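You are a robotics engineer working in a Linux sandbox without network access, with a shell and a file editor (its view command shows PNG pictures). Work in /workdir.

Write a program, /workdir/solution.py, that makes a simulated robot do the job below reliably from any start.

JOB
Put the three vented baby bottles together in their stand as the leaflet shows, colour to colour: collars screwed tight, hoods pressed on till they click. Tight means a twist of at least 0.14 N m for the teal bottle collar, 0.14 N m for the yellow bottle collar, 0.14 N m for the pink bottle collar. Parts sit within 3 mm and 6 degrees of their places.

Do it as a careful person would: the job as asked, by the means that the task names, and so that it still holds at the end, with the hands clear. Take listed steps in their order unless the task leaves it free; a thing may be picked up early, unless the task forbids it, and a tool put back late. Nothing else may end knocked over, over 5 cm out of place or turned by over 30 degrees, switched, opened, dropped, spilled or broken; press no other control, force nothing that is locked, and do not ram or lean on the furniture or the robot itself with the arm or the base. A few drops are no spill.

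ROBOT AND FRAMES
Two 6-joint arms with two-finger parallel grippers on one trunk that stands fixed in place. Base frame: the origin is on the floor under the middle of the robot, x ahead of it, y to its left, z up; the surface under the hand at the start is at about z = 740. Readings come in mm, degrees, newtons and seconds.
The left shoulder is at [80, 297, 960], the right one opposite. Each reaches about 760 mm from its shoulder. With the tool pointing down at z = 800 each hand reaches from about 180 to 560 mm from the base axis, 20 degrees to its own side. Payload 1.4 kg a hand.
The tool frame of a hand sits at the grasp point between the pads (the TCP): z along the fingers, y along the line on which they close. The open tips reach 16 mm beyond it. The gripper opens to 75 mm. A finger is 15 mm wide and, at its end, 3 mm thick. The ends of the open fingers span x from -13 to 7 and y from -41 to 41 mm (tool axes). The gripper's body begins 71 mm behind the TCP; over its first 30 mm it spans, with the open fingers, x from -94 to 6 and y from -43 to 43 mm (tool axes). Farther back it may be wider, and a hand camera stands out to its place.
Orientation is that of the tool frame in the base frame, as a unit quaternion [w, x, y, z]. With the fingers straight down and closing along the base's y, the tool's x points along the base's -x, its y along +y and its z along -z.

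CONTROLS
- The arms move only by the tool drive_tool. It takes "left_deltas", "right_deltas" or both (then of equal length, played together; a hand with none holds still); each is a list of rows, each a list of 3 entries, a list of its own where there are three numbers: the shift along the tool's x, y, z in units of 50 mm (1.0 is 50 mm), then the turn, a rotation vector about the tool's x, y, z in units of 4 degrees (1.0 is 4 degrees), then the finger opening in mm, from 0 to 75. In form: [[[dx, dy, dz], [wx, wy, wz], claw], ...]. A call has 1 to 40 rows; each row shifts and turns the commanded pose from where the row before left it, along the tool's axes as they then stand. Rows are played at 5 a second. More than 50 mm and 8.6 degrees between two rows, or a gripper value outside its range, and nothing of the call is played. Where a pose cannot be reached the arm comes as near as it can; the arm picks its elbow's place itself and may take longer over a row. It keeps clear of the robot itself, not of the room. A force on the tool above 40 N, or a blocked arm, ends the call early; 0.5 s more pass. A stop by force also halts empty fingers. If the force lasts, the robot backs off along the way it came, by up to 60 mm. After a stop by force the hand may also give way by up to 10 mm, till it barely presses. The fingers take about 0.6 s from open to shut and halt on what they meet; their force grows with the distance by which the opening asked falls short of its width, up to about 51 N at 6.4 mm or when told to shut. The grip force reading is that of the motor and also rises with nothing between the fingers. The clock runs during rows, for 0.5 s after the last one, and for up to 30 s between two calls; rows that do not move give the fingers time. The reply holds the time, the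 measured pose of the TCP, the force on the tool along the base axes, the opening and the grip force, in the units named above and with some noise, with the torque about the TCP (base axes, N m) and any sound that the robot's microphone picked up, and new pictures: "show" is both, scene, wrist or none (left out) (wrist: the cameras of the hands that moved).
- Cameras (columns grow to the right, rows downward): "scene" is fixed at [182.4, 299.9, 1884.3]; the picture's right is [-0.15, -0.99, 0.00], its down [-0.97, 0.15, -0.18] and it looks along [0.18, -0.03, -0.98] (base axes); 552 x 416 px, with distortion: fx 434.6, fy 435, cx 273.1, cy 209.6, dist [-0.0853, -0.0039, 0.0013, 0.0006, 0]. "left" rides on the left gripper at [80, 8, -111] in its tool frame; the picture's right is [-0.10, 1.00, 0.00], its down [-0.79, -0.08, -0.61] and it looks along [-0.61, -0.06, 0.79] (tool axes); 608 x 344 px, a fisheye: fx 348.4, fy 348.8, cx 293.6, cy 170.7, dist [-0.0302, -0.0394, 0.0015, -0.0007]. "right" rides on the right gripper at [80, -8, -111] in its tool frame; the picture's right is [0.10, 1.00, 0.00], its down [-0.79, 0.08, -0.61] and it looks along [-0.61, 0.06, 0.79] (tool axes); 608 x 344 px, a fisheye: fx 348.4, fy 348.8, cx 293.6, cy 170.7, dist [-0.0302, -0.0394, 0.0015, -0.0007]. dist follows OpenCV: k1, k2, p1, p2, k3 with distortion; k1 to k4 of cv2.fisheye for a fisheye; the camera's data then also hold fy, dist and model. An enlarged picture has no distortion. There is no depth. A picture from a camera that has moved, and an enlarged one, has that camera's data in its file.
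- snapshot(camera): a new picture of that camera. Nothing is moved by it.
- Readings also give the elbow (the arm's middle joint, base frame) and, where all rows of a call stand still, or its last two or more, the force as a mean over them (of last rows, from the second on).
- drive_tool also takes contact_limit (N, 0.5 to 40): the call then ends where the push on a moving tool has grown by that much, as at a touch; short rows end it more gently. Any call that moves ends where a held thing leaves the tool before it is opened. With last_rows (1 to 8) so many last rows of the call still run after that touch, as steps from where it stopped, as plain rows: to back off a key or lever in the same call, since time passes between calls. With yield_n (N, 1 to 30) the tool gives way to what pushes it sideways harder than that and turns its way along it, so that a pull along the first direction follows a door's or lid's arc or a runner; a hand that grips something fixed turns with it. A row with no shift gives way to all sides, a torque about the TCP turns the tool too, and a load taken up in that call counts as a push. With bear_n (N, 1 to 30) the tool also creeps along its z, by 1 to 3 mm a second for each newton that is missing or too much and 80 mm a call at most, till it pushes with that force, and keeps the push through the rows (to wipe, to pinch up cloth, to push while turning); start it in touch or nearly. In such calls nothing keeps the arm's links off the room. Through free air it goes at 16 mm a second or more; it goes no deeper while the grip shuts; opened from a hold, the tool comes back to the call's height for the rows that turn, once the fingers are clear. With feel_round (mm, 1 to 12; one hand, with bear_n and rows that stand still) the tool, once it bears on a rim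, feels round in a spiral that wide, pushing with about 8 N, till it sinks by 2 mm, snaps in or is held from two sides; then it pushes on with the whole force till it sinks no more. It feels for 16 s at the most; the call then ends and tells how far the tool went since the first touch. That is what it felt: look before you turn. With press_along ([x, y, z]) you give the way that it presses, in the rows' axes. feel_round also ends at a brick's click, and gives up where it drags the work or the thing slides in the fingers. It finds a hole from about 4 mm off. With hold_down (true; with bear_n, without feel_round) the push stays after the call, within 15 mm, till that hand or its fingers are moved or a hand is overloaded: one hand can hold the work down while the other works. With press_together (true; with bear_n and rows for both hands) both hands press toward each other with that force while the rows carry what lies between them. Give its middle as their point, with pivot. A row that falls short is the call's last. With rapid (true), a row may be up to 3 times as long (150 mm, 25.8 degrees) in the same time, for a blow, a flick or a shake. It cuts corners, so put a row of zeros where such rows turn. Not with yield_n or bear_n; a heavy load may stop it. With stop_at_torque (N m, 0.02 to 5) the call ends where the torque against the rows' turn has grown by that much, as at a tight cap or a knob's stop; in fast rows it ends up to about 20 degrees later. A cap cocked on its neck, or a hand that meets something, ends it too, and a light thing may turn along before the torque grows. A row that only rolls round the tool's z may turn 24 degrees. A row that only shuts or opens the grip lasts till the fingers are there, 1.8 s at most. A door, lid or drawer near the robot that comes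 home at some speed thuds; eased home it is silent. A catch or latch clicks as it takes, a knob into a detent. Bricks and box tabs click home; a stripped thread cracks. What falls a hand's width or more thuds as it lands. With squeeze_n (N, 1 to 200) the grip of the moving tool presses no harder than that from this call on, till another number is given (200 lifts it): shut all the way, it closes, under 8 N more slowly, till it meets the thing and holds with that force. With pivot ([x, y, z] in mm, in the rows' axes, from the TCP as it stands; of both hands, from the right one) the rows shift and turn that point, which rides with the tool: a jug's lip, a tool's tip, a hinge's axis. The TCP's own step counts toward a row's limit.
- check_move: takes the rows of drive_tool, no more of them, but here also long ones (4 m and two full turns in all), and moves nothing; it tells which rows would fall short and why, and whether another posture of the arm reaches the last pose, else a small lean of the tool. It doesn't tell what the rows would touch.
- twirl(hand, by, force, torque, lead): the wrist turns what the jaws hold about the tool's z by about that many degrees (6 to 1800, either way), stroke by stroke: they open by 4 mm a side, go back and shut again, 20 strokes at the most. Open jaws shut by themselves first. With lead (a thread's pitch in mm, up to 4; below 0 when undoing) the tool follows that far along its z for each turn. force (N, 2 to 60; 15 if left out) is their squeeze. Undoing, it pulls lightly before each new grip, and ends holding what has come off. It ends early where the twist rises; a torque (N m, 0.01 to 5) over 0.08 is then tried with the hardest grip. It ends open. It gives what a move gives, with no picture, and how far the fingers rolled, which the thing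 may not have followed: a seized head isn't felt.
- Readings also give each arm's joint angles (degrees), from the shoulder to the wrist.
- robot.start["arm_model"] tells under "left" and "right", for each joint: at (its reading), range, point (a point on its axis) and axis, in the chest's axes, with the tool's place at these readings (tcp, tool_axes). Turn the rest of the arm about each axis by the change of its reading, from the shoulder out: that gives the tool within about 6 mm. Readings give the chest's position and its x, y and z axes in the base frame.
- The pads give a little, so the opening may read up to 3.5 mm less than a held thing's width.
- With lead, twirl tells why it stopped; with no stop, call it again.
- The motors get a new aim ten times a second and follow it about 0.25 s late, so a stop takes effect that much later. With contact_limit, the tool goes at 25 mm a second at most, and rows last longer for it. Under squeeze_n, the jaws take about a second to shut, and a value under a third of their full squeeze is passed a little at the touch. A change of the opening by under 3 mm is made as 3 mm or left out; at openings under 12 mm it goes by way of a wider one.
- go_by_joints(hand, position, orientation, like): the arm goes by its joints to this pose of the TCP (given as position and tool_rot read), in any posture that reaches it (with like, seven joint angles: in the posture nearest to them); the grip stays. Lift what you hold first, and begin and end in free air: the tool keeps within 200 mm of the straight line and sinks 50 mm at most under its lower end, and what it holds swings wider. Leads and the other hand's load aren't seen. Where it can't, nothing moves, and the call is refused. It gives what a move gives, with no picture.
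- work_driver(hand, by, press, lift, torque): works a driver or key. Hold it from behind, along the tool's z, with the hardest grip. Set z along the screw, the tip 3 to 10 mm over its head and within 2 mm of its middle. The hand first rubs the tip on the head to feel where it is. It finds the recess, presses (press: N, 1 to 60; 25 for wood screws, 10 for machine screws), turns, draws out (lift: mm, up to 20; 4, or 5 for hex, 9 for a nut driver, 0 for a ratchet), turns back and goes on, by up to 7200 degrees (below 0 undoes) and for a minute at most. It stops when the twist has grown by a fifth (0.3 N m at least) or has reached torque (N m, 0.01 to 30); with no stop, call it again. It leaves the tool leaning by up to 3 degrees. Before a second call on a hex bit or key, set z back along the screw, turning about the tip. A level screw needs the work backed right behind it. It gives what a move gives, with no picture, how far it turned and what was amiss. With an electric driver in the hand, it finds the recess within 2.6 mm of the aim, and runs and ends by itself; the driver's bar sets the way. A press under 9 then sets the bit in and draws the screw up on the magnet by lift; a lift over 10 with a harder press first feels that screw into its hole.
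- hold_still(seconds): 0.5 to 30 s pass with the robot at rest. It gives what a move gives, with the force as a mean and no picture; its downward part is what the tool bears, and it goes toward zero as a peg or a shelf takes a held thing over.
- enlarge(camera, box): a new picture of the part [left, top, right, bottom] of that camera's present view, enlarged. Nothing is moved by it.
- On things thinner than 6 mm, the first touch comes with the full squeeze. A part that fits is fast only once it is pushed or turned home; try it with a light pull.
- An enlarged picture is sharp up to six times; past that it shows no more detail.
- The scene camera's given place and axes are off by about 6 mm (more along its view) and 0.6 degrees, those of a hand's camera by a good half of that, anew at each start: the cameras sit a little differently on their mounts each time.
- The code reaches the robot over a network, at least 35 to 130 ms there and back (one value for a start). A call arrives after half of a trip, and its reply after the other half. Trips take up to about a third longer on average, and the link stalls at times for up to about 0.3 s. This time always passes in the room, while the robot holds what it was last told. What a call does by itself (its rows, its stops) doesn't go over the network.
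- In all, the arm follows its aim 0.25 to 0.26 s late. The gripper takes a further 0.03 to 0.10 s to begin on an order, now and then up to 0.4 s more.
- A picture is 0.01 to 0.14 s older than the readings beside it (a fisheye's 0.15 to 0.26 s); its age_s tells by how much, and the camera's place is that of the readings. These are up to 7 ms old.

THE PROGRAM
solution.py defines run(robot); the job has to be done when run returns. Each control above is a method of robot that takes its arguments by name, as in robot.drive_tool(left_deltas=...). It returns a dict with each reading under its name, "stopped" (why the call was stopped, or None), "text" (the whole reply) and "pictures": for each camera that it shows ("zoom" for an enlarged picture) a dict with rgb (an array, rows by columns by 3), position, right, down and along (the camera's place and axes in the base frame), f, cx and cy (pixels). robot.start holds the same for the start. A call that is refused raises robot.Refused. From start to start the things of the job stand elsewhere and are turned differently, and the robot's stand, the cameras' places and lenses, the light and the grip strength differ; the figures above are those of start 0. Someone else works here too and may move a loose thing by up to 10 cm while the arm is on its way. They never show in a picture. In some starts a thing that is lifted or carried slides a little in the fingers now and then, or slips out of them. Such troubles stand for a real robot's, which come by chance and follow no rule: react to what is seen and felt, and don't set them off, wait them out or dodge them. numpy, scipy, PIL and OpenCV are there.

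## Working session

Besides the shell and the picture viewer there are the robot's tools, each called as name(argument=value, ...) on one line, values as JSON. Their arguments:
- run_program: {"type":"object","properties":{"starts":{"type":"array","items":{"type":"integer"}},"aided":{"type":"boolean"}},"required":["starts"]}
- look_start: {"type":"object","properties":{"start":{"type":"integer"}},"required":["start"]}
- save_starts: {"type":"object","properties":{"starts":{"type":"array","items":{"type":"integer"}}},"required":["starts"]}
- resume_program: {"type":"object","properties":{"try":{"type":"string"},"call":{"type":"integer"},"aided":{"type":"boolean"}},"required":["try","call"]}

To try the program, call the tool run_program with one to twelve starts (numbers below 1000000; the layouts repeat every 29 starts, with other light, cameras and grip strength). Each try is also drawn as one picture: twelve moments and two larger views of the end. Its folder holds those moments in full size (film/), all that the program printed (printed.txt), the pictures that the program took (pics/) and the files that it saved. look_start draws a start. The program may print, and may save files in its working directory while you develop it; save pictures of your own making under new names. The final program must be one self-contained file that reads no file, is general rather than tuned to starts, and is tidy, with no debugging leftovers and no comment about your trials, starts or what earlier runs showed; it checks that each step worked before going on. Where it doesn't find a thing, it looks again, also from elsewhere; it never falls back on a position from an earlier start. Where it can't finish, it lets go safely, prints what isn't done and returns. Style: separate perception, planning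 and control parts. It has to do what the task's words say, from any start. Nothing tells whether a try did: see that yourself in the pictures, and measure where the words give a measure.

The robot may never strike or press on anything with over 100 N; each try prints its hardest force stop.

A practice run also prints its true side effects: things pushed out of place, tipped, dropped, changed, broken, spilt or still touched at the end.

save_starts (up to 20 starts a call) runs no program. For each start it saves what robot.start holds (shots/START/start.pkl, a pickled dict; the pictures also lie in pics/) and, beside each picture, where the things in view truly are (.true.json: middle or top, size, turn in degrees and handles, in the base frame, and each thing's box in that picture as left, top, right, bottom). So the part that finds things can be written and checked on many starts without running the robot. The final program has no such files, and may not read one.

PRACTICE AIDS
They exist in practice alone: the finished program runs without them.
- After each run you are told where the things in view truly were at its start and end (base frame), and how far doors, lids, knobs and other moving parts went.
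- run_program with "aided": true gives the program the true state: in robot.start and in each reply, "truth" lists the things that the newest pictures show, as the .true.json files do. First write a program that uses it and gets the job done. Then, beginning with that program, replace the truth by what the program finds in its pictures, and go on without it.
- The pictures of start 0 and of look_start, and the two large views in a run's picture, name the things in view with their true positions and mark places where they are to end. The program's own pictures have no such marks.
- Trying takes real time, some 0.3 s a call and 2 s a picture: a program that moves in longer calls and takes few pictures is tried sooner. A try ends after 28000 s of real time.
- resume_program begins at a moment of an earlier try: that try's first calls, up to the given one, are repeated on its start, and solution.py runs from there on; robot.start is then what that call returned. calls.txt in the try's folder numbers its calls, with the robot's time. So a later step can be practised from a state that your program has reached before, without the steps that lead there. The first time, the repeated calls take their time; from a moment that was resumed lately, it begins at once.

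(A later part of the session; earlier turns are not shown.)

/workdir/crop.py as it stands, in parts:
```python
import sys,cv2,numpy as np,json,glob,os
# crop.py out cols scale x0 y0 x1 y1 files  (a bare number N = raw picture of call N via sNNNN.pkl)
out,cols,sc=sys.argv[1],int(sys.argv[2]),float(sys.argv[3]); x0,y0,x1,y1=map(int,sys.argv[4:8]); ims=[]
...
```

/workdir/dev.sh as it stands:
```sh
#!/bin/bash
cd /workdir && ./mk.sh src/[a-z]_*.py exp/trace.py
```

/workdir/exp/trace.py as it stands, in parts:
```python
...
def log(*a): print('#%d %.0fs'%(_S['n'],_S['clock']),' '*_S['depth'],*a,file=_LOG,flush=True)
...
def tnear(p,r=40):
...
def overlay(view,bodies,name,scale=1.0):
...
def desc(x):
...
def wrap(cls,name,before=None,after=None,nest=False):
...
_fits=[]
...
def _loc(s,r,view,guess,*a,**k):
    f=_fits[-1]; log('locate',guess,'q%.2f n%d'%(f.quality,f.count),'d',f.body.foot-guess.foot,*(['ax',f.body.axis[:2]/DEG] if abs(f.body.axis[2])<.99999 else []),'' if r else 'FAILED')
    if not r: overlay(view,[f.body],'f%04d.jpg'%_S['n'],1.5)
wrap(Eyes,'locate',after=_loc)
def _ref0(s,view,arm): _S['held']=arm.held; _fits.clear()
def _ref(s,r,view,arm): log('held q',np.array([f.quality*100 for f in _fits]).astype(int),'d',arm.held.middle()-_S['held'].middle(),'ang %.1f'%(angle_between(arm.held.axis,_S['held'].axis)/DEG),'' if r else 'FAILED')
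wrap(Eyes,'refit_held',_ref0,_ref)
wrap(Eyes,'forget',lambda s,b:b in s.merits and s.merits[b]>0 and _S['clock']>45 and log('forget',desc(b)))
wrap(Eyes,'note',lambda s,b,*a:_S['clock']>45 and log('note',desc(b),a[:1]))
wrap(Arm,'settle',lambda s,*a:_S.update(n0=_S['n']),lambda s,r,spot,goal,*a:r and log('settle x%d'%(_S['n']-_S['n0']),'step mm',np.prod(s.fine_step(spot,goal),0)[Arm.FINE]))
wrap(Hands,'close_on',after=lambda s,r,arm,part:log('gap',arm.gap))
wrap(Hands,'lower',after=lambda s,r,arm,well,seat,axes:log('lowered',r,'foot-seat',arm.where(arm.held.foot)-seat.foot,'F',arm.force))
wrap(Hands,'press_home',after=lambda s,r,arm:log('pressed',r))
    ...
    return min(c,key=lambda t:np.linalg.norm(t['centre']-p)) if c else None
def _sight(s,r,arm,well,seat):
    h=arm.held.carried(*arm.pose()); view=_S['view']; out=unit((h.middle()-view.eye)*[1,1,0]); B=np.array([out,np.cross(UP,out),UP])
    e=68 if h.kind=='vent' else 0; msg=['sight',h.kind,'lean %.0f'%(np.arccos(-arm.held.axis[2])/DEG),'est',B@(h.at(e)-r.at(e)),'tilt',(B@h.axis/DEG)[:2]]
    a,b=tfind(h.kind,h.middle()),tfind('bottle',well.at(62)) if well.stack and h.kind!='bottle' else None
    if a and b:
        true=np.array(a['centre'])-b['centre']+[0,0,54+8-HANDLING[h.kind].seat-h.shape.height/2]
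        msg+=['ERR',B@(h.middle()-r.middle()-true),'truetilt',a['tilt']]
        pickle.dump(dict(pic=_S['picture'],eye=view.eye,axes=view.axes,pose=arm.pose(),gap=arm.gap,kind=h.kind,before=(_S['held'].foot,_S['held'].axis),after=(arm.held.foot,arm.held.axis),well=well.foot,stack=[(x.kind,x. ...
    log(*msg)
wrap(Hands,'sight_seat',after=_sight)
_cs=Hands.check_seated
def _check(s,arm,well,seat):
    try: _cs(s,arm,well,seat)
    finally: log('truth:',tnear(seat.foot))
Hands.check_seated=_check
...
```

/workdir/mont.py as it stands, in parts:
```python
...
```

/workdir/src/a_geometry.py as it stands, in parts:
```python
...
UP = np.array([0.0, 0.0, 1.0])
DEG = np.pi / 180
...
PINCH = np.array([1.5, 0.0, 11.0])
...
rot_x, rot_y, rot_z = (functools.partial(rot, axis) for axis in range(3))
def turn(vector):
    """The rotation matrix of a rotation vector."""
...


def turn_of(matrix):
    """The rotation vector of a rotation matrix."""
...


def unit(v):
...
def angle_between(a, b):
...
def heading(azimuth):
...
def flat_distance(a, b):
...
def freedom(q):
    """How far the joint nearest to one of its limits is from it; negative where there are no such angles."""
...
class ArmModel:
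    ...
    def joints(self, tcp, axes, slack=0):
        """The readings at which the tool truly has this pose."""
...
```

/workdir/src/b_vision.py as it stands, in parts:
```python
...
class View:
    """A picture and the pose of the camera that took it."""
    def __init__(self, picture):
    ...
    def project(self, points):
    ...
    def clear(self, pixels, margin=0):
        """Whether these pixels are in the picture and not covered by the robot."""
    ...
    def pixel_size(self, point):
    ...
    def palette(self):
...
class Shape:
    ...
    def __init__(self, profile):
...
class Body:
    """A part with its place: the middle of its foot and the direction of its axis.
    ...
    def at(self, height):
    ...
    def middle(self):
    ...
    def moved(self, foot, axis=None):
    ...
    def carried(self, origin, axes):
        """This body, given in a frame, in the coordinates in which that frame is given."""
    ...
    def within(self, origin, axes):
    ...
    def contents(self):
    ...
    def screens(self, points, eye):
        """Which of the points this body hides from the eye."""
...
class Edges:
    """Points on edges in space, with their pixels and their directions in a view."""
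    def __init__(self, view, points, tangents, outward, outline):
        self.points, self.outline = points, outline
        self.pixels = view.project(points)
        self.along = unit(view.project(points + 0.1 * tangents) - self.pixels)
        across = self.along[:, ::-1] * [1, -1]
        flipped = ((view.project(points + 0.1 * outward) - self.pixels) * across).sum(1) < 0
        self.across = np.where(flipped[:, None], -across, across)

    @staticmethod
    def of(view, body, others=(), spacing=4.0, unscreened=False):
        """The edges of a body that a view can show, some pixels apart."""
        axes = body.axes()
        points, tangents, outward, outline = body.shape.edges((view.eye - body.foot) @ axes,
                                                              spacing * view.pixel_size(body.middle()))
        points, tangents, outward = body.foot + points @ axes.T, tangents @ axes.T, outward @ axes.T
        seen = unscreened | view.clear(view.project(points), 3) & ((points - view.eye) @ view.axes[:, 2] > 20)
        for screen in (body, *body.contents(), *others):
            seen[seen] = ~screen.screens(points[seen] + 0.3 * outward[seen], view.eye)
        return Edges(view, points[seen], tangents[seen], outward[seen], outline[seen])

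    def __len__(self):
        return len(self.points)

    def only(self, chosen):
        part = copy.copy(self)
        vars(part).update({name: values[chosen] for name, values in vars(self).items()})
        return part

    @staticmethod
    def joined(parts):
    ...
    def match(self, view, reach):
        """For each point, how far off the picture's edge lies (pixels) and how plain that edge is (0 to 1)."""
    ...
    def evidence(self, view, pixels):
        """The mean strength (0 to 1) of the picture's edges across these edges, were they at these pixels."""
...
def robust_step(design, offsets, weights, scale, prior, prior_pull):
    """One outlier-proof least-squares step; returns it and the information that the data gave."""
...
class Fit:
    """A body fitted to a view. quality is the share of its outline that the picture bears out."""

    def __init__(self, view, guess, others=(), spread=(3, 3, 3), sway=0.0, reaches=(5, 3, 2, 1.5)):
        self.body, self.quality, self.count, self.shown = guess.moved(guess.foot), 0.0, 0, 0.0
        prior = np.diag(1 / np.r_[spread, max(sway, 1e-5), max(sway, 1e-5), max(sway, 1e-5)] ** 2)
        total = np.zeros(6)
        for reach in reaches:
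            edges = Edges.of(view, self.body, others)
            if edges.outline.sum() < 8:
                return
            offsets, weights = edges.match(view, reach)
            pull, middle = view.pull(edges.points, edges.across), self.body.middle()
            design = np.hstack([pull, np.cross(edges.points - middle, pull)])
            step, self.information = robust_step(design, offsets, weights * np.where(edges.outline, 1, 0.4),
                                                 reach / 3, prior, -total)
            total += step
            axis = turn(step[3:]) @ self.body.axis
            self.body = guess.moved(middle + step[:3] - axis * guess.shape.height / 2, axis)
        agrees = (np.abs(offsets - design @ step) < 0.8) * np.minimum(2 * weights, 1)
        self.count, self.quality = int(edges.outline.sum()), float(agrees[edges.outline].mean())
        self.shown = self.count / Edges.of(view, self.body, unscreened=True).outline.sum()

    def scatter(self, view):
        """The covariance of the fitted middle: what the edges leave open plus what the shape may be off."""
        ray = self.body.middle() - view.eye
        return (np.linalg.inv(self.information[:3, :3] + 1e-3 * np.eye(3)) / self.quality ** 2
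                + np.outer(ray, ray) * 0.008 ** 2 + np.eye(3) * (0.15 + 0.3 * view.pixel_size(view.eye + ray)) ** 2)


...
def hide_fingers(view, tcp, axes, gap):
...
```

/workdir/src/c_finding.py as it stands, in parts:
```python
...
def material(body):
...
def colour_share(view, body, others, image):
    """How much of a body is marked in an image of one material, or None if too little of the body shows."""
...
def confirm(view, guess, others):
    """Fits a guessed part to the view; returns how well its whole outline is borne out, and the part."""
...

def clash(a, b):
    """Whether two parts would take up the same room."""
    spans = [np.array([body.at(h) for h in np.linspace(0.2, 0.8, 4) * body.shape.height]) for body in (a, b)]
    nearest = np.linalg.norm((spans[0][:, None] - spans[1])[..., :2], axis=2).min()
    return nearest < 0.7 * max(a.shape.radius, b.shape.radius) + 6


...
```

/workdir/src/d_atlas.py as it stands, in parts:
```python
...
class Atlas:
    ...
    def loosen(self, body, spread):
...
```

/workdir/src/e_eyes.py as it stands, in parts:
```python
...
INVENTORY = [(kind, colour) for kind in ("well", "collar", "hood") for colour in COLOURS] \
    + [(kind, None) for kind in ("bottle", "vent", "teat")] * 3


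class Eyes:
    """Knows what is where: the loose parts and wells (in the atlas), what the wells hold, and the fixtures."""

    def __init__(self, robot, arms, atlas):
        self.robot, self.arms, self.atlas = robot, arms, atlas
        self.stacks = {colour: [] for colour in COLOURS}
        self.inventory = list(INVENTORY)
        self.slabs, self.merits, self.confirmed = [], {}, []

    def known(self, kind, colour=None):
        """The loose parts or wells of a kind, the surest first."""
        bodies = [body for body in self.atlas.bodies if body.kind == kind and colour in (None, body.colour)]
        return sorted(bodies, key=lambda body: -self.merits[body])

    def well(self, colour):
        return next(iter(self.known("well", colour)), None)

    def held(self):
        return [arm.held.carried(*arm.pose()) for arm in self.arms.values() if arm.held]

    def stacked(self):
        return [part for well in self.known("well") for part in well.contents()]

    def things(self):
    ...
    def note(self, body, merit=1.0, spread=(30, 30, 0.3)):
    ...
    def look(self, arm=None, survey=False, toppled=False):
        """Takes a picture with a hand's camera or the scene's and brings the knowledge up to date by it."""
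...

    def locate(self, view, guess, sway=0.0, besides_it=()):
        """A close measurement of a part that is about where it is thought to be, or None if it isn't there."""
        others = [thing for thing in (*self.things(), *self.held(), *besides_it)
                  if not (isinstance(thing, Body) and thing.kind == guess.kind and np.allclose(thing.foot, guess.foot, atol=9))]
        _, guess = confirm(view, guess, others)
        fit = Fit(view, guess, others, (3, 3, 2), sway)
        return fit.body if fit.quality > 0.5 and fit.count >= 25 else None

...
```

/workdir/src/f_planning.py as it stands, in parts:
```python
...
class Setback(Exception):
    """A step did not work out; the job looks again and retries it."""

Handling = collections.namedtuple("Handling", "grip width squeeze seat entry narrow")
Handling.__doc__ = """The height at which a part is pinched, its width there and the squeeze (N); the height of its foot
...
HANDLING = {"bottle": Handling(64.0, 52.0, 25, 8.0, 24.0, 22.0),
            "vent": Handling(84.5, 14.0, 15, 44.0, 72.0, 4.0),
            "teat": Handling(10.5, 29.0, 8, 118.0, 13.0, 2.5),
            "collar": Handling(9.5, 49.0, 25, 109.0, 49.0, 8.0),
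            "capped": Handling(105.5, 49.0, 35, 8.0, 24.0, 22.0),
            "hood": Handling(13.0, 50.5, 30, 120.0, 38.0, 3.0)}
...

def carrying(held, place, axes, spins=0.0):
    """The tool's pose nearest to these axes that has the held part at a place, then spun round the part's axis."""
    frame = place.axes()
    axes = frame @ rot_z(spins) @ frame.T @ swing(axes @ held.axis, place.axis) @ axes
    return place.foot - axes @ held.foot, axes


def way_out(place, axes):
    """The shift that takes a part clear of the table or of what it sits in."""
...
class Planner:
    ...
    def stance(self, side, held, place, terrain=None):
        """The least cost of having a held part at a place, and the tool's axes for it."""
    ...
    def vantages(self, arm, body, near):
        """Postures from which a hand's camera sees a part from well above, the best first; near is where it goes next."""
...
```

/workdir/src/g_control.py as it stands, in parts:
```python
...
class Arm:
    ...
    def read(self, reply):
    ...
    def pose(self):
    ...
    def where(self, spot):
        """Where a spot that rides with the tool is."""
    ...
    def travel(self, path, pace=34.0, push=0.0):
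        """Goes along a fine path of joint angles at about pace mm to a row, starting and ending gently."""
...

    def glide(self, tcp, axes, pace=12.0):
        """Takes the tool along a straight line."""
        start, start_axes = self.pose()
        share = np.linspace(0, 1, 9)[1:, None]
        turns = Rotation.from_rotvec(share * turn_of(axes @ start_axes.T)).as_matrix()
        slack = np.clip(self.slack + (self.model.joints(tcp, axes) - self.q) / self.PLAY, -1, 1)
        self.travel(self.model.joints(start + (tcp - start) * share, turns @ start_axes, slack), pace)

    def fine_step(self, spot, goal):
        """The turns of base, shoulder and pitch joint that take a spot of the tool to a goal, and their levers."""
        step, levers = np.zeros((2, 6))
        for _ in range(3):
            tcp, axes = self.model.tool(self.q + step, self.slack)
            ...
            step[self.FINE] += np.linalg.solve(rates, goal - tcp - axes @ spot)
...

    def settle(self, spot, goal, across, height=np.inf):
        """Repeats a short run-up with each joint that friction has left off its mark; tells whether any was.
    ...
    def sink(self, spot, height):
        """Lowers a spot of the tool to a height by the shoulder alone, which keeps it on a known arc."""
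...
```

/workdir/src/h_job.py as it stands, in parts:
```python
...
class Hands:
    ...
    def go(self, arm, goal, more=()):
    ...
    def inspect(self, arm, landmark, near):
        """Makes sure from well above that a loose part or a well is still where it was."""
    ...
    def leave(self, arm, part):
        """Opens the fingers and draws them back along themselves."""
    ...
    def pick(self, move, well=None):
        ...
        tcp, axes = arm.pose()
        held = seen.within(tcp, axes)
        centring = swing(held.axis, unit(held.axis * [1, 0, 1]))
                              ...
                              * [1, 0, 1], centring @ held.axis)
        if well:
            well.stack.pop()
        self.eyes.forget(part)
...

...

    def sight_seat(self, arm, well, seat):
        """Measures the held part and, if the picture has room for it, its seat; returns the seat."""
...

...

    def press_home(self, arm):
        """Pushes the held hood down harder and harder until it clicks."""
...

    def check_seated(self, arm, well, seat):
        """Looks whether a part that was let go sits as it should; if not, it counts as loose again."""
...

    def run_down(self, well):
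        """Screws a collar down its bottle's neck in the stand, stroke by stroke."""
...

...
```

View /workdir/tmp/m.png

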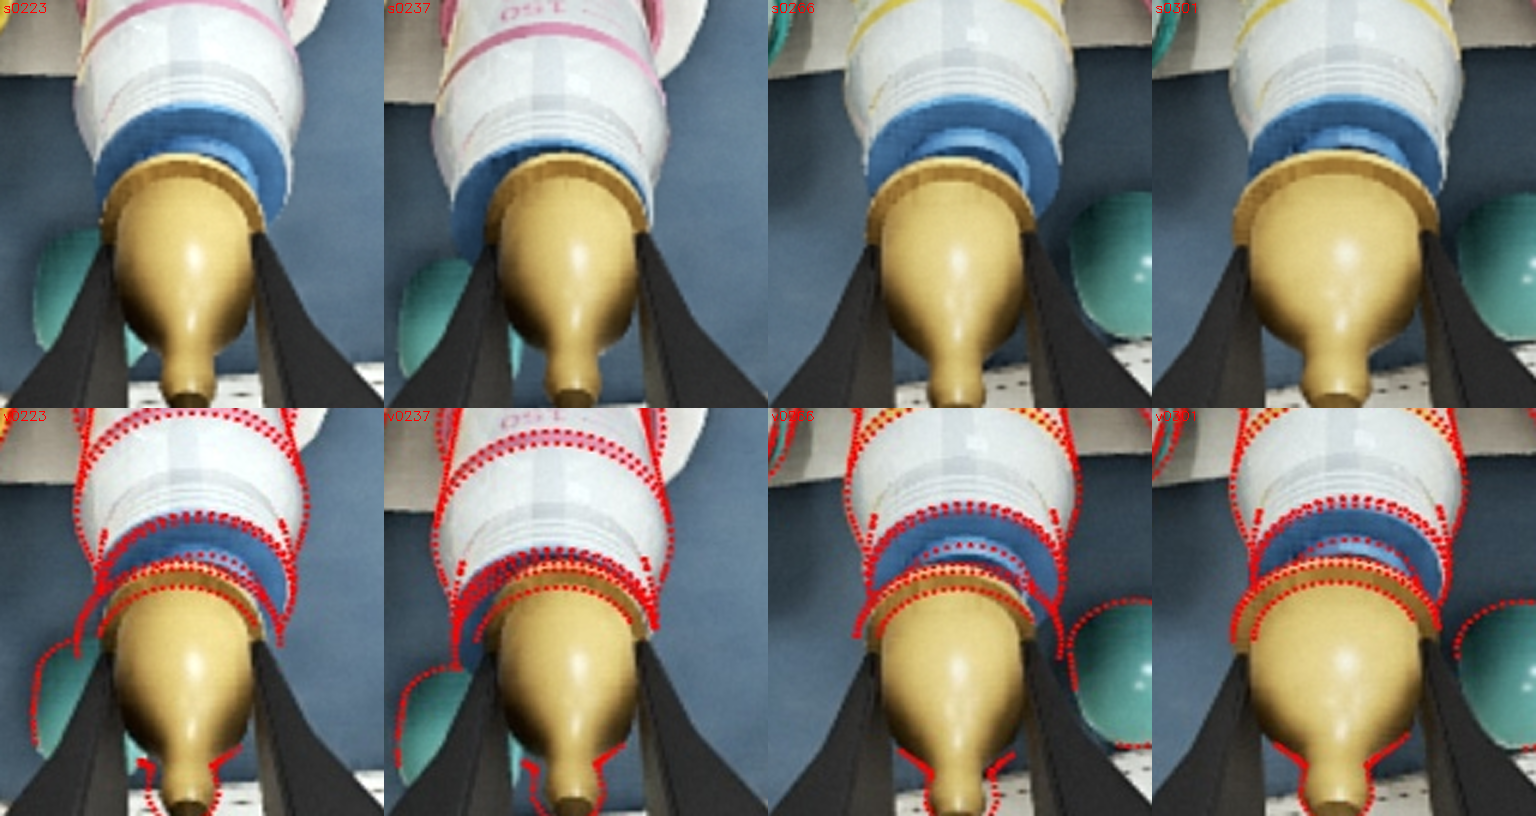

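```bash
cd /workdir && python3 - <<'E'
p='src/b_vision.py'; s=open(p).read()
old=s[s.index("    @staticmethod\n    def of("):s.index("    def __len__")]
new='''    @staticmethod
    def of(view, body, others=(), spacing=4.0, unscreened=False, squash=np.eye(3)):
        """The edges of a body that a view can show, some pixels apart; squash is how a grip deforms it."""
        axes = body.axes()
        points, tangents, outward, outline = body.shape.edges((view.eye - body.foot) @ axes,
                                                              spacing * view.pixel_size(body.middle()))
        points, tangents, outward = points @ axes.T, tangents @ axes.T @ squash, outward @ axes.T
        probes, points = body.foot + points + 0.3 * outward, body.foot + points @ squash
        seen = unscreened | view.clear(view.project(points), 3) & ((points - view.eye) @ view.axes[:, 2] > 20)
        for screen in (body, *body.contents(), *others):
            seen[seen] = ~screen.screens(probes[seen], view.eye)
        return Edges(view, points[seen], tangents[seen], outward[seen], outline[seen])

'''
s=s.replace(old,new)
old=s[s.index("    def __init__(self, view, guess, others=(), spread"):s.index("    def scatter")]
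new='''    def __init__(self, view, guess, others=(), spread=(3, 3, 3), sway=0.0, reaches=(5, 3, 2, 1.5), pivot=None,
                 squash=np.eye(3)):
        self.body, self.quality, self.count, self.shown = guess.moved(guess.foot), 0.0, 0, 0.0
        prior, total = np.diag(1 / np.r_[spread, np.full(3, max(sway, 1e-5))] ** 2), np.zeros(6)
        pivot = guess.shape.height / 2 if pivot is None else pivot
        for reach in reaches:
            edges = Edges.of(view, self.body, others, squash=squash)
            if edges.outline.sum() < 8:
                return
            offsets, weights = edges.match(view, reach)
            pull, centre = view.pull(edges.points, edges.across), self.body.at(pivot)
            design = np.hstack([pull, np.cross(edges.points - centre, pull)])
            step, self.information = robust_step(design, offsets, weights * np.where(edges.outline, 1, 0.4),
                                                 reach / 3, prior, -total)
            total += step
            axis = turn(step[3:]) @ self.body.axis
            self.body = guess.moved(centre + step[:3] - axis * pivot, axis)
        agrees = (np.abs(offsets - design @ step) < 0.8) * np.minimum(2 * weights, 1)
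        self.count, self.quality = int(edges.outline.sum()), float(agrees[edges.outline].mean())
        self.shown = self.count / Edges.of(view, self.body, unscreened=True).outline.sum()

'''
s=s.replace(old,new); open(p,'w').write(s)
E
cat > tmp/sights.py <<'E'
exec(open('/workdir/tmp/off.py').read())
np.set_printoptions(precision=1)
def load(f):
    D=pickle.load(open(f,'rb')); v=View(D['pic']); v.eye,v.axes=D['eye'],D['axes']; hide_fingers(v,*D['pose'],D['gap'])
    D['view']=v; D['B']=Body(D['kind'],None,*D['before']).carried(*D['pose']); D['A']=Body(D['kind'],None,*D['after']).carried(*D['pose'])
    S=Body(D['kind'],None,D['seat']); D['true']=S.middle()+np.array(D['a']['centre'])-D['b']['centre']+[0,0,62-HANDLING[D['kind']].seat-S.shape.height/2]
    out=unit((S.middle()-v.eye)*[1,1,0]); D['basis']=np.array([out,np.cross(UP,out),UP]); D['name']=f.split('/')[-2][4:]+'/'+f[-8:-4]
    D['others']=[Body(k,None,D['well']+p) for k,p in D['stack']]
    return D
def err(D,body): return D['basis']@(body.middle()-D['true'])
E
cat > tmp/t10.py <<'E'
exec(open('/workdir/tmp/sights.py').read())
for f in sorted(glob.glob('/workdir/runs/029_start*/s0*.pkl')):
    D=load(f)
    if D['kind']!='teat' or D['a']['tilt']>6: continue
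    y=D['pose'][1][:,1]; g=Body('teat',None,D['true']-20*UP); res=[]
    for k in np.arange(.72,1.03,.02):
        F=Fit(D['view'],g,D['others'],(.7,.7,.7),2*DEG,squash=np.eye(3)-(1-k)*np.outer(y,y),pivot=10); res.append((F.quality,k,F))
    q=np.array([r[0] for r in res]); best=res[np.convolve(q,[1,2,1],'same').argmax()]
    print(D['name'],'gap',round(D['gap'],1),'k %.2f q %.2f n%d'%(best[1],best[0],best[2].count),'k*30.8=%.1f'%(best[1]*30.8),err(D,best[2].body),'true z %.1f'%(D['true'][2]-20-D['seat'][2]),'off',(D['basis']@(D['true']-D['seat']))[:2])
E
python3 tmp/t10.py
```

```text
start0/0221 gap 24.0 k 0.80 q 0.90 n79 k*30.8=24.6 [-0.1  0.5 -0.1] true z 26.0 off [1. 1.]
start0/0223 gap 24.0 k 0.80 q 0.91 n79 k*30.8=24.6 [-0.1 -0.5 -0.4] true z 12.0 off [ 0.9 -2.1]
start0/0228 gap 24.0 k 0.80 q 0.92 n79 k*30.8=24.6 [-0.5 -0.1 -0.6] true z 12.0 off [2.  0.9]
start0/0237 gap 24.0 k 0.78 q 0.94 n81 k*30.8=24.0 [-0.2 -0.1 -0.1] true z 3.0 off [-0.9  3. ]
start0/0239 gap 24.0 k 0.80 q 0.90 n81 k*30.8=24.6 [-0.5  0.3 -0.4] true z 11.0 off [-0.3 -3. ]
start0/0245 gap 24.0 k 0.80 q 0.94 n81 k*30.8=24.6 [-0.3 -0.4 -0.5] true z 12.0 off [3.2 2.8]
start0/0247 gap 24.0 k 0.80 q 0.89 n81 k*30.8=24.6 [-0.3  0.4 -0.9] true z 4.0 off [2.1 1.9]
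start0/0264 gap 25.0 k 0.82 q 0.91 n81 k*30.8=25.3 [ 0.1 -0.1 -0.7] true z 25.0 off [ 0.6 -4. ]
start0/0266 gap 25.0 k 0.82 q 1.00 n79 k*30.8=25.3 [-0.   0.1  0.2] true z 14.0 off [ 0.3 -2. ]
start0/0271 gap 25.0 k 0.82 q 0.94 n83 k*30.8=25.3 [ 0.5 -0.5  0. ] true z 14.0 off [-7.9 -1.3]
start0/0278 gap 25.0 k 0.82 q 0.93 n81 k*30.8=25.3 [-0.   0.1 -0.4] true z 9.0 off [-6.7 -2.1]
start0/0299 gap 30.0 k 1.00 q 0.89 n85 k*30.8=30.8 [ 0.6  0.4 -0.7] true z 28.0 off [-1.4 -4.2]
start0/0301 gap 30.0 k 1.00 q 0.94 n85 k*30.8=30.8 [ 0.6 -0.4 -0.2] true z 13.0 off [ 0.3 -2. ]
start0/0310 gap 30.0 k 1.00 q 0.92 n84 k*30.8=30.8 [ 0.7 -0.2 -0.4] true z 14.0 off [1.  0.2]
start0/0312 gap 30.0 k 1.00 q 0.93 n84 k*30.8=30.8 [-0.1 -0.2 -0.6] true z 1.0 off [ 0.2 -1. ]
start0/0331 gap 24.0 k 0.78 q 0.92 n87 k*30.8=24.0 [ 0.3  0.5 -0.5] true z 27.0 off [ 1.  -2.8]
start12/0198 gap 25.5 k 0.84 q 0.93 n84 k*30.8=25.9 [ 0.3 -0.2 -0.8] true z 25.0 off [0.8 0.6]
start12/0200 gap 25.5 k 0.84 q 0.93 n84 k*30.8=25.9 [ 0.1 -0.1 -0.7] true z 14.0 off [-2.8  0.3]
start12/0205 gap 25.5 k 0.84 q 0.95 n85 k*30.8=25.9 [-0.2 -0.5  0.1] true z 13.0 off [-3.6 -0.3]
start12/0211 gap 25.5 k 0.84 q 0.88 n85 k*30.8=25.9 [ 0.6 -0.2 -0.2] true z 4.0 off [-5.9 -2.2]
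start12/0229 gap 30.4 k 1.00 q 0.92 n83 k*30.8=30.8 [ 0.4  0.2 -0.1] true z 26.0 off [-0. -0.]
start12/0231 gap 30.4 k 1.00 q 0.84 n83 k*30.8=30.8 [-0.1 -0.6 -0.1] true z 12.0 off [0.1 1.4]
start12/0236 gap 30.4 k 1.00 q 0.87 n83 k*30.8=30.8 [-0.1 -0.  -0.3] true z 12.0 off [0.8 0.6]
start12/0238 gap 30.4 k 0.98 q 0.86 n84 k*30.8=30.2 [ 0.2 -0.4  0.1] true z 1.0 off [-0.6  0.8]
start12/0256 gap 23.0 k 0.74 q 0.75 n84 k*30.8=22.8 [-0.6 -0.  -1.4] true z 27.0 off [1.  3.5]
start12/0301 gap 24.2 k 0.80 q 0.89 n82 k*30.8=24.6 [-0.3 -0.2 -0.8] true z 25.0 off [ 3.5 -0.7]
start12/0354 gap 23.9 k 1.00 q 0.50 n120 k*30.8=30.8 [-0.6 -0.2 -0.2] true z 2.0 off [0.4 4.2]
start12/0356 gap 23.9 k 1.00 q 0.49 n126 k*30.8=30.8 [-0.6 -0.4 -0.1] true z 1.0 off [1.1 3.4]
start12/0381 gap 23.7 k 1.00 q 0.62 n114 k*30.8=30.8 [ 0.3  0.2 -0.4] true z 2.0 off [2.2 0.5]
start12/0383 gap 23.7 k 1.00 q 0.62 n117 k*30.8=30.8 [ 0.1  0.  -0. ] true z 0.0 off [-0.  0.]
start12/0385 gap 23.7 k 1.00 q 0.62 n115 k*30.8=30.8 [ 0.  -0.1  0.2] true z 0.0 off [-0. -0.]
```

```bash
cd /workdir && cat > L.sh <<'E'
#!/bin/bash
# L.sh run_dir from to [exclude regex]
awk -v a=$2 -v b=$3 '{n=substr($1,2)+0} n>=a&&n<=b' runs/$1/log.txt | grep -vE "RECOVER|advance|forget|${4:-XXXX}" | sed 's/  */ /g; s/stand \[[^|]*| //; s/\[ /[/g' | cut -c1-200
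E
chmod +x L.sh; ./L.sh 029_start0 316 370 | head -40; echo; ./L.sh 029_start12 273 392 "held q|settle|locate.*bottle" | head -50
```

```text
#320 607s locate teat q0.74 n85 d [-0.1 0.1 0.7] 
#324 617s settle x3 step mm [1.8 -0.5 0.1]
#326 620s gap 25.0
#327 622s INSERT left teal well@[435.6 167.9 739.8]
#331 630s held q [26 28 41 32] d [-3.1 -0.5 11.9] ang 18.2 
#331 630s locate teal bottle q0.69 n113 d [-1. -0.1 1.1] 
#331 630s sight teat lean 5 est [14.2 -3.1 16.9] tilt [-17.8 1.6] ERR [6.8 0.3 -11.1] truetilt 0
#333 632s held q [54 44 28 36] d [0.2 -0.3 -0.3] ang 0.5 
#333 632s locate teal bottle q0.73 n108 d [-1.5 0.2 1.1] 
#333 632s sight teat lean 4 est [2.6 -4.6 11.6] tilt [0.5 0.2] ERR [3.3 -0.1 -12.4] truetilt 18
#339 647s settle x6 step mm [-0.4 11.7 0.1]
#340 647s held q [54 44 39 50] d [-0.2 -0. 0.1] ang 0.7 
#340 647s locate teal bottle q0.69 n110 d [-1.1 -0.7 0.8] 
#340 647s sight teat lean 4 est [2.4 1.1 14.1] tilt [1.1 0.4] ERR [3.2 0.3 -11.9] truetilt 18
#345 660s settle x5 step mm [0.6 13.4 -0.3]
#347 662s held q [57 56 49 42] d [-0.2 0.8 -0.8] ang 0.6 
#347 662s locate teal bottle q0.76 n98 d [-0.6 -0.9 -0.1] 
#347 662s sight teat lean 4 est [-1.1 -0. 3.9] tilt [3.1 0.8] ERR [5. 1. -11.2] truetilt 11
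#347 662s lowered False foot-seat [-0.8 -0.4 2.6] F [-2.6 1.7 3.5]
#349 665s held q [39 40 43 35] d [1.4 -0.2 -1. ] ang 2.2 
#349 665s locate teal bottle q0.76 n107 d [-0.2 -0.2 1. ] 
#349 665s sight teat lean 6 est [-1.6 -4.1 13.4] tilt [1.2 2.1] ERR [3.8 0.5 -11.6] truetilt 9
#356 682s settle x7 step mm [0.5 13.8 -0.6]
#357 682s held q [47 43 47 41] d [0.5 -0.1 -0.5] ang 1.2 
#357 682s locate teal bottle q0.74 n109 d [-1.1 -0.6 0.9] 
#357 682s sight teat lean 7 est [2.9 -0.3 16.9] tilt [0.8 3.4] ERR [4.1 1.2 -10.1] truetilt 8
#359 685s held q [42 42 41 52] d [-0.5 0.4 0.3] ang 5.9 
#359 685s locate teal bottle q0.79 n99 d [-0.9 -0.5 0.1] 
#359 685s sight teat lean 9 est [0.7 0.4 -4.3] tilt [-1.8 2.2] ERR [3.3 1.2 -10.3] truetilt 9
#359 685s lowered True foot-seat [0.9 -0.3 -5.4] F [-3.8 1. 0. ]
#360 686s >>> Trying again: the way leads out of reach.
#363 691s SEARCH [teat]

#273 494s note teal collar@[576.2 121.2 740. ] (np.float64(0.7013574695470286),)
#273 494s locate teat q0.77 n83 d [-3.8 -2.4 1.4] ax [-4.6 -3.5] 
#273 494s note teat@[357.3 29.4 860.7] ax[-4.6 -3.5 57. ] (3,)
#273 494s truth: bottle [361 34 802] t0 z748.0 | teat [356 30 880] t7 z857.0 | tube [360 34 827] t0 z784.0
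#273 494s >>> Trying again: the teat doesn't sit right.
#275 496s PICK Move(0 left teat@[357.3 29.4 860.7] ax[-4.6 -3.5 57. ] lean15 )
#281 512s locate teat q0.87 n93 d [-0.1 0.5 0.5] ax [-5.3 -4.1] 
#284 518s gap 26.2
#285 520s INSERT left yellow well@[360.5 32.1 739.9]
#289 526s >>> Trying again: the teat is not to be seen in the fingers.
#291 530s SEARCH [teal hood]
#297 546s note teal hood@[548.2 -18.7 740.1] (0.9950976371765137,)
#297 546s searched; missing []
#297 546s INSERT left yellow well@[360.5 32. 739.9]
#301 556s sight teat lean 6 est [13.1 -0.8 18.2] tilt [-21. -1.] ERR [2.3 -0.4 -8.2] truetilt 1
#303 559s sight teat lean 7 est [-0.1 0.4 11.8] tilt [-1. 1.3] ERR [-1.1 0.1 -8.2] truetilt 21
#308 569s sight teat lean 7 est [2.5 0.6 11.8] tilt [-1.4 1.4] ERR [-0.8 -0.4 -7.2] truetilt 21
#310 572s sight teat lean 8 est [-0.8 -0.3 -1.7] tilt [-0. 1.7] ERR [1.4 -0.3 -8.8] truetilt 14
#310 572s lowered True foot-seat [-0.7 -0.1 -2.1] F [0.4 0.3 2.5]
#311 574s >>> Trying again: the way leads out of reach.
#314 579s SEARCH [teat]
#337 623s note teat@[152.4 583. 759.9] ax[25.1 47.2 -20.7] (0.6228679418563843,)
#337 623s searched; missing []
#337 623s PICK Move(0 right teat@[351. -294.1 740.1] lean15 )
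#343 637s locate teat q0.80 n89 d [-0.2 0. 0.1] 
#349 651s gap 26.0
#350 653s INSERT right yellow well@[360.5 32. 739.8]
#354 660s sight teat lean 17 est [-4. 3.1 6.7] tilt [2.7 -1.3] ERR [-3.6 -1.6 4.7] truetilt 6
#356 662s sight teat lean 32 est [-11.9 -0. 12. ] tilt [14.4 -0.8] ERR [-8. -3.8 10.4] truetilt 5
#361 672s sight teat lean 29 est [5.6 0.3 2.3] tilt [8.2 0.6] ERR [-0.1 -0.1 0.1] truetilt 8
#365 680s sight teat lean 29 est [4.5 0.2 2.9] tilt [10.3 -0.2] ERR [-0.5 -0.3 0.6] truetilt 8
#365 680s lowered False foot-seat [1.9 3.1 2.8] F [-0.9 -0.9 0. ]
#367 682s sight teat lean 37 est [5.7 0.4 1.9] tilt [7.6 0.1] ERR [-0.2 -0.2 -0.3] truetilt 8
#374 697s sight teat lean 36 est [1.2 0.6 2.9] tilt [7.6 0.4] ERR [-0.5 -0.3 0.7] truetilt 7
#381 712s sight teat lean 34 est [-0.2 0.5 2.2] tilt [6.5 0.6] ERR [-0.1 0.2 0. ] truetilt 5
#381 712s lowered False foot-seat [-1.1 -1.6 2.4] F [-2.1 -0.7 0. ]
#383 714s sight teat lean 35 est [-0.3 0.2 0. ] tilt [1.2 -0.6] ERR [0.1 0. 0. ] truetilt 0
#385 717s sight teat lean 34 est [-2.4 0.2 -0.3] tilt [0.6 -0.9] ERR [-2.2 -0.1 -0.3] truetilt 0
#385 717s lowered True foot-seat [-1.7 -2.2 -1. ] F [-1.3 -1.1 0.3]
#388 722s locate teat q0.43 n82 d [0.7 -0. -0.9] ax [3.3 -4.6] FAILED
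#388 722s truth: teat [354 27 898] t26 z869.0 | bottle [361 34 802] t0 z748.0 | teat [361 34 878] t0 z858.0 | tube [361 33 827] t0 z784.0
#388 722s >>> Trying again: the teat doesn't sit right.
#390 724s SEARCH [teat]
```

```bash
cd /workdir && python3 - <<'E'
p='src/c_finding.py'; s=open(p).read()
s=s.replace('''def clash(a, b):''','''def seek(view, guess, others, turns, shifts, spread, pivot, squash=np.eye(3)):
    """The best fit of a part that may be off its guess by one of the turns (about its pivot) and one of the shifts."""
    def fitted(body):
        return Fit(view, body, others, spread, 4 * DEG, pivot=pivot, squash=squash)

    best, guesses = fitted(guess), []
    if best.quality < 0.75:
        for vector in turns:
            axis = turn(vector) @ guess.axis
            turned = guess.moved(guess.at(pivot) - pivot * axis, axis)
            edges = Edges.of(view, turned, others, 8, squash=squash)
            if len(edges) >= 10:
                merits = edges.evidence(view, view.project(edges.points + shifts[:, None]))
                guesses.append((merits.max(), turned.moved(turned.foot + shifts[merits.argmax()])))
    for _, body in sorted(guesses, key=lambda pair: -pair[0])[:4]:
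        best = max(best, fitted(body), key=lambda fit: fit.quality + 0.1 * (fit is best))
    return best


def clash(a, b):''')
open(p,'w').write(s)

p='src/e_eyes.py'; s=open(p).read()
old=s[s.index("    def locate("):]
new='''    def screens(self, part):
        """All things but the one that stands for this part."""
        return [thing for thing in self.things() + self.held() if not (
            isinstance(thing, Body) and thing.kind == part.kind and np.allclose(thing.foot, part.foot, atol=9))]

    def locate(self, view, guess, sway=0.0):
        """A close measurement of a part that is about where it is thought to be, or None if it doesn't show there."""
        others = self.screens(guess)
        _, guess = confirm(view, guess, others)
        fit = Fit(view, guess, others, (3, 3, 2), sway)
        return fit.body if fit.quality > 0.5 and fit.count >= 25 else None

    def seat(self, view, well, part):
        """Where a part belongs in a well, going by the bottle under it where the view shows that."""
        base = well.contents()[0] if well.stack and part.kind not in ("bottle", "capped") else well
        seen = self.locate(view, base) or base
        return part.moved(seen.at(HANDLING[part.kind].seat - (base.foot - well.foot)[2]), UP)

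    def find_on_seat(self, view, seat):
        """The part that is on a seat, askew or not, or None."""
        others = self.screens(seat)
        turns = [np.zeros(3)] + [tilt * DEG * heading(k * 45 * DEG) for tilt in (9, 18) for k in range(8)]
        shifts = np.array(list(itertools.product((-4, -2, 0, 2, 4), (-4, -2, 0, 2, 4), np.arange(-4, 13, 1.5))))
        fit = seek(view, seat, others, turns, shifts, (2, 2, 3), HANDLING[seat.kind].mouth)
        share = colour_share(view, fit.body, others, view.palette().maps[material(seat)])
        return fit.body if fit.quality > 0.55 and fit.count >= 25 and (share or 0) > 0.5 else None

    def audit(self, view, well):
        """Checks the top part in a well: tells whether it sits right, or None if the view doesn't show it.

        A part that is askew counts as loose from now on.
        """
        seat = self.seat(view, well, well.stack[-1])
        seen = self.find_on_seat(view, seat)
        if seen and not sits(seen, seat):
            well.stack.pop()
            self.note(seen, 3, (2, 2, 2))
        return seen and sits(seen, seat)

    def refit_held(self, view, arm):
        """Measures how the part sits in the fingers, allowing that it has slid or swung; tells whether it could."""
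        tcp, axes = arm.pose()
        known, across = arm.held.carried(tcp, axes), axes[:, 1]
        give = max(1 - arm.gap / HANDLING["teat"].width, 0) * (known.kind == "teat")
        shifts = np.arange(-6, 12.1)[:, None, None] * -UP + np.array([-2, 0, 2])[:, None] * np.cross(across, UP)
        fit = seek(view, known, self.things(), np.arange(-24, 25, 4)[:, None] * DEG * across, shifts.reshape(-1, 3),
                   (1, 1, 2), (PINCH - arm.held.foot) @ arm.held.axis, np.eye(3) - give * np.outer(across, across))
        if fit.quality > 0.5:
            arm.held = fit.body.within(tcp, axes)
        return fit.quality > 0.5
'''
s=s.replace(old,new)
s=s.replace('''    + [(kind, None) for kind in ("bottle", "vent", "teat")] * 3

''','''    + [(kind, None) for kind in ("bottle", "vent", "teat")] * 3

Handling = collections.namedtuple("Handling", "grip width squeeze seat entry narrow mouth slack")
Handling.__doc__ = """How a part is held and where it goes.

grip, width, squeeze: the height at which it is pinched, its width there, and the force on it (N).
seat: the height of its foot in the stand; entry: how far above that it is clear of what lies below;
narrow: how far above that the close fit begins; mouth: the height on the part of the rim that enters that fit;
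slack: how much higher than its seat it may seem and still be home.
"""
HANDLING = {"bottle": Handling(64.0, 52.0, 25, 8.0, 24.0, 22.0, 0.0, 5.0),
            "vent": Handling(84.5, 14.0, 15, 44.0, 72.0, 4.0, 68.0, 1.8),
            "teat": Handling(10.5, 30.4, 8, 118.0, 13.0, 2.5, 0.0, 1.8),
            "collar": Handling(9.5, 49.0, 25, 109.0, 49.0, 8.0, 0.0, 3.0),
            "capped": Handling(105.5, 49.0, 35, 8.0, 24.0, 22.0, 0.0, 5.0),
            "hood": Handling(13.0, 50.5, 30, 120.0, 38.0, 3.0, 0.0, 2.0)}


def sits(part, seat):
    """Whether a part is down on its seat."""
    how = HANDLING[part.kind]
    return bool((part.at(how.mouth) - seat.at(how.mouth))[2] < how.slack and angle_between(part.axis, UP) < 4.5 * DEG
                and flat_distance(part.at(how.mouth), seat.foot) < 3.5)

''')
open(p,'w').write(s)

p='src/f_planning.py'; s=open(p).read()
s=s.replace(s[s.index('Handling = collections'):s.index('LEANS = ')],'')
open(p,'w').write(s)

p='src/g_control.py'; s=open(p).read()
old=s[s.index("    def glide("):s.index("    def fine_step(")]
new='''    def glide(self, tcp, axes, pace=12.0):
        """Takes the pinch point along a straight line; where it must, the tool leans outward to stay within reach."""
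        start, start_axes = self.where(PINCH), self.pose()[1]
        share = np.linspace(0, 1, 9)[1:, None]
        turns = Rotation.from_rotvec(share * turn_of(axes @ start_axes.T)).as_matrix() @ start_axes
        leans = Rotation.from_rotvec(np.arange(20)[:, None] * -DEG * rot_z(self.q[0])[:, 1]).as_matrix()[:, None] @ turns
        slack = np.clip(self.slack + np.nan_to_num(self.model.joints(tcp, axes) - self.q) / self.PLAY, -1, 1)
        q = self.model.joints(start + (tcp + axes @ PINCH - start) * share - leans @ PINCH, leans, slack)
        self.travel(q[(freedom(q) > DEG).argmax(0), np.arange(len(share))], pace)

'''
s=s.replace(old,new); open(p,'w').write(s)

p='src/h_job.py'; s=open(p).read()
old=s[s.index("    def sight_seat("):s.index("    def press_home(")]
new='''    def sight_seat(self, arm, well):
        """Measures the held part and, if the picture has room for it, its seat; returns the seat."""
        view = self.eyes.look(arm)
        if not self.eyes.refit_held(view, arm):
            raise Setback(f"the {arm.held} is not to be seen in the fingers")
        if well not in self.eyes.merits:
            raise Setback(f"the {well} is not where it was")
        return self.eyes.seat(view, well, arm.held)

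    def insert(self, arm, well):
        """Sets the held part into a well, or onto what the well holds."""
        how = HANDLING[arm.held.kind]
        seat = arm.held.moved(well.at(how.seat), UP)
        _, axes = self.planner.stance(arm.side, arm.held, seat)
        self.inspect(arm, well, arm.model.joints(*carrying(arm.held, seat, axes)))
        seat = seat.moved(well.at(how.seat))
        tcp, axes = carrying(arm.held, seat, self.planner.stance(arm.side, arm.held, seat)[1])
        self.go(arm, arm.model.joints(tcp + way_out(seat, axes), axes))
        self.sight_seat(arm, well)
        if not any(self.lower(arm, well, axes) and (seat.kind != "hood" or self.press_home(arm)) for _ in range(4)):
            if seat.kind == "hood":
                raise Setback(f"the {seat} doesn't click")
        well.stack.append(seat.moved(how.seat * UP))
        self.last_handled = arm, seat
        self.leave(arm, seat)
        self.eyes.atlas.loosen(well, (1, 1, 0))
        self.check_seated(arm, well)

    def lower(self, arm, well, axes):
        """Lines the held part up over its seat and lets it down; tells whether it has gone all the way."""
        how = HANDLING[arm.held.kind]
        arm.glide(*carrying(arm.held, arm.held.moved(well.at(how.seat + how.narrow + 9), UP), axes), pace=8)
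        for _ in range(2):
            seat = self.sight_seat(arm, well)
            if not arm.settle(arm.held.at(how.mouth), seat.at(how.mouth + how.narrow), 1.5 if how.narrow > 20 else 0.7):
                break
        if how.narrow > 20:
            arm.sink(arm.held.foot, seat.foot[2] + how.narrow - 5)
            arm.glide(*carrying(arm.held, seat.moved(seat.at(-3)), axes), pace=6)
        else:
            arm.sink(arm.held.foot, seat.foot[2] - 4)
        seat = self.sight_seat(arm, well)
        return sits(arm.held.carried(*arm.pose()), seat)

'''
s=s.replace(old,new)
old=s[s.index("    def check_seated("):s.index("    def run_down(")]
new='''    def check_seated(self, arm, well):
        """Looks, if need be from elsewhere, whether the top part in a well sits as it should."""
        part = well.contents()[-1]
        verdict = self.eyes.audit(self.eyes.look(arm), well)
        if verdict is None:
            for q in self.planner.vantages(arm, part, arm.q)[:25:12]:
                self.go(arm, q)
                verdict = self.eyes.audit(self.eyes.look(arm), well)
                if verdict is not None:
                    break
            else:
                well.stack.pop()
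        if not verdict:
            raise Setback(f"the {part} doesn't sit right")

'''
s=s.replace(old,new)
old=s[s.index("        held = seen.within(tcp, axes)"):s.index("        if well:\n            well.stack.pop()")]
s=s.replace(old,"        arm.held = centred(seen.within(tcp, axes))\n")
open(p,'w').write(s)

p='src/f_planning.py'; s=open(p).read()
s=s.replace('''def carrying(held''','''def centred(held):
    """A part in the tool's frame, once the closing fingers have brought it square and to their middle."""
    height, axis = (PINCH - held.foot) @ held.axis, unit(held.axis * [1, 0, 1])
    return held.moved(held.at(height) * [1, 0, 1] - height * axis, axis)


def carrying(held''')
open(p,'w').write(s)

p='exp/trace.py'; s=open(p).read()
s=s.replace("def _sight(s,r,arm,well,seat):","def _sight(s,r,arm,well):")
s=s.replace("wrap(Hands,'lower',after=lambda s,r,arm,well,seat,axes:log('lowered',r,'foot-seat',arm.where(arm.held.foot)-seat.foot,'F',arm.force))","wrap(Hands,'lower',after=lambda s,r,arm,well,axes:log('lowered',r,'F',arm.force))")
s=s.replace("""def _check(s,arm,well,seat):
    try: _cs(s,arm,well,seat)
    finally: log('truth:',tnear(seat.foot))""","""def _check(s,arm,well):
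    try: _cs(s,arm,well)
    finally: log('truth:',tnear(well.foot))
def _fos(s,r,view,seat):
    f=max(_fits,key=lambda f:f.quality); m=HANDLING[seat.kind].mouth
    log('onseat',seat,'q%.2f n%d'%(f.quality,f.count),'d',f.body.at(m)-seat.at(m),'ax',f.body.axis[:2]/DEG,'' if r else 'FAILED')
    if not r: overlay(view,[f.body],'f%04d.jpg'%_S['n'],1.5)
wrap(Eyes,'find_on_seat',lambda *a:_fits.clear(),_fos)""")
s=s.replace("    log(*msg)\n","    log(*msg,'q%.0f'%(100*_S['hq']))\n")
s=s.replace("def _ref(s,r,view,arm): log(","def _ref(s,r,view,arm):\n    _S['hq']=max(f.quality for f in _fits)\n    if not r: overlay(view,s.held(),'f%04d.jpg'%_S['n'],1.5)\n    if len(_fits)>1 or not r or np.linalg.norm(arm.held.middle()-_S['held'].middle())>1.5: log(")
s=s.replace("f=_fits[-1]; log('locate'","f=_fits[-1]\n    if not r and f.count>24 or f.quality<.65 and f.count>24 or np.linalg.norm(f.body.foot-guess.foot)>2.5: log('locate'")
s=s.replace("    if not r: overlay(view,[f.body],'f%04d.jpg'%_S['n'],1.5)\nwrap(Eyes,'locate'","    if not r and f.count>24: overlay(view,[f.body],'f%04d.jpg'%_S['n'],1.5)\nwrap(Eyes,'locate'")
s=s.replace("wrap(Eyes,'forget',lambda s,b:b in s.merits and s.merits[b]>0 and _S['clock']>45 and log('forget',desc(b)))","import sys\nwrap(Eyes,'forget',lambda s,b:b in s.merits and _S['clock']>45 and sys._getframe(2).f_code.co_name!='pick' and log('FORGOT',desc(b),'in',sys._getframe(2).f_code.co_name,'merit %.1f'%s.merits[b]))")
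open(p,'w').write(s)
E
./dev.sh
```

```text
built 2172
```

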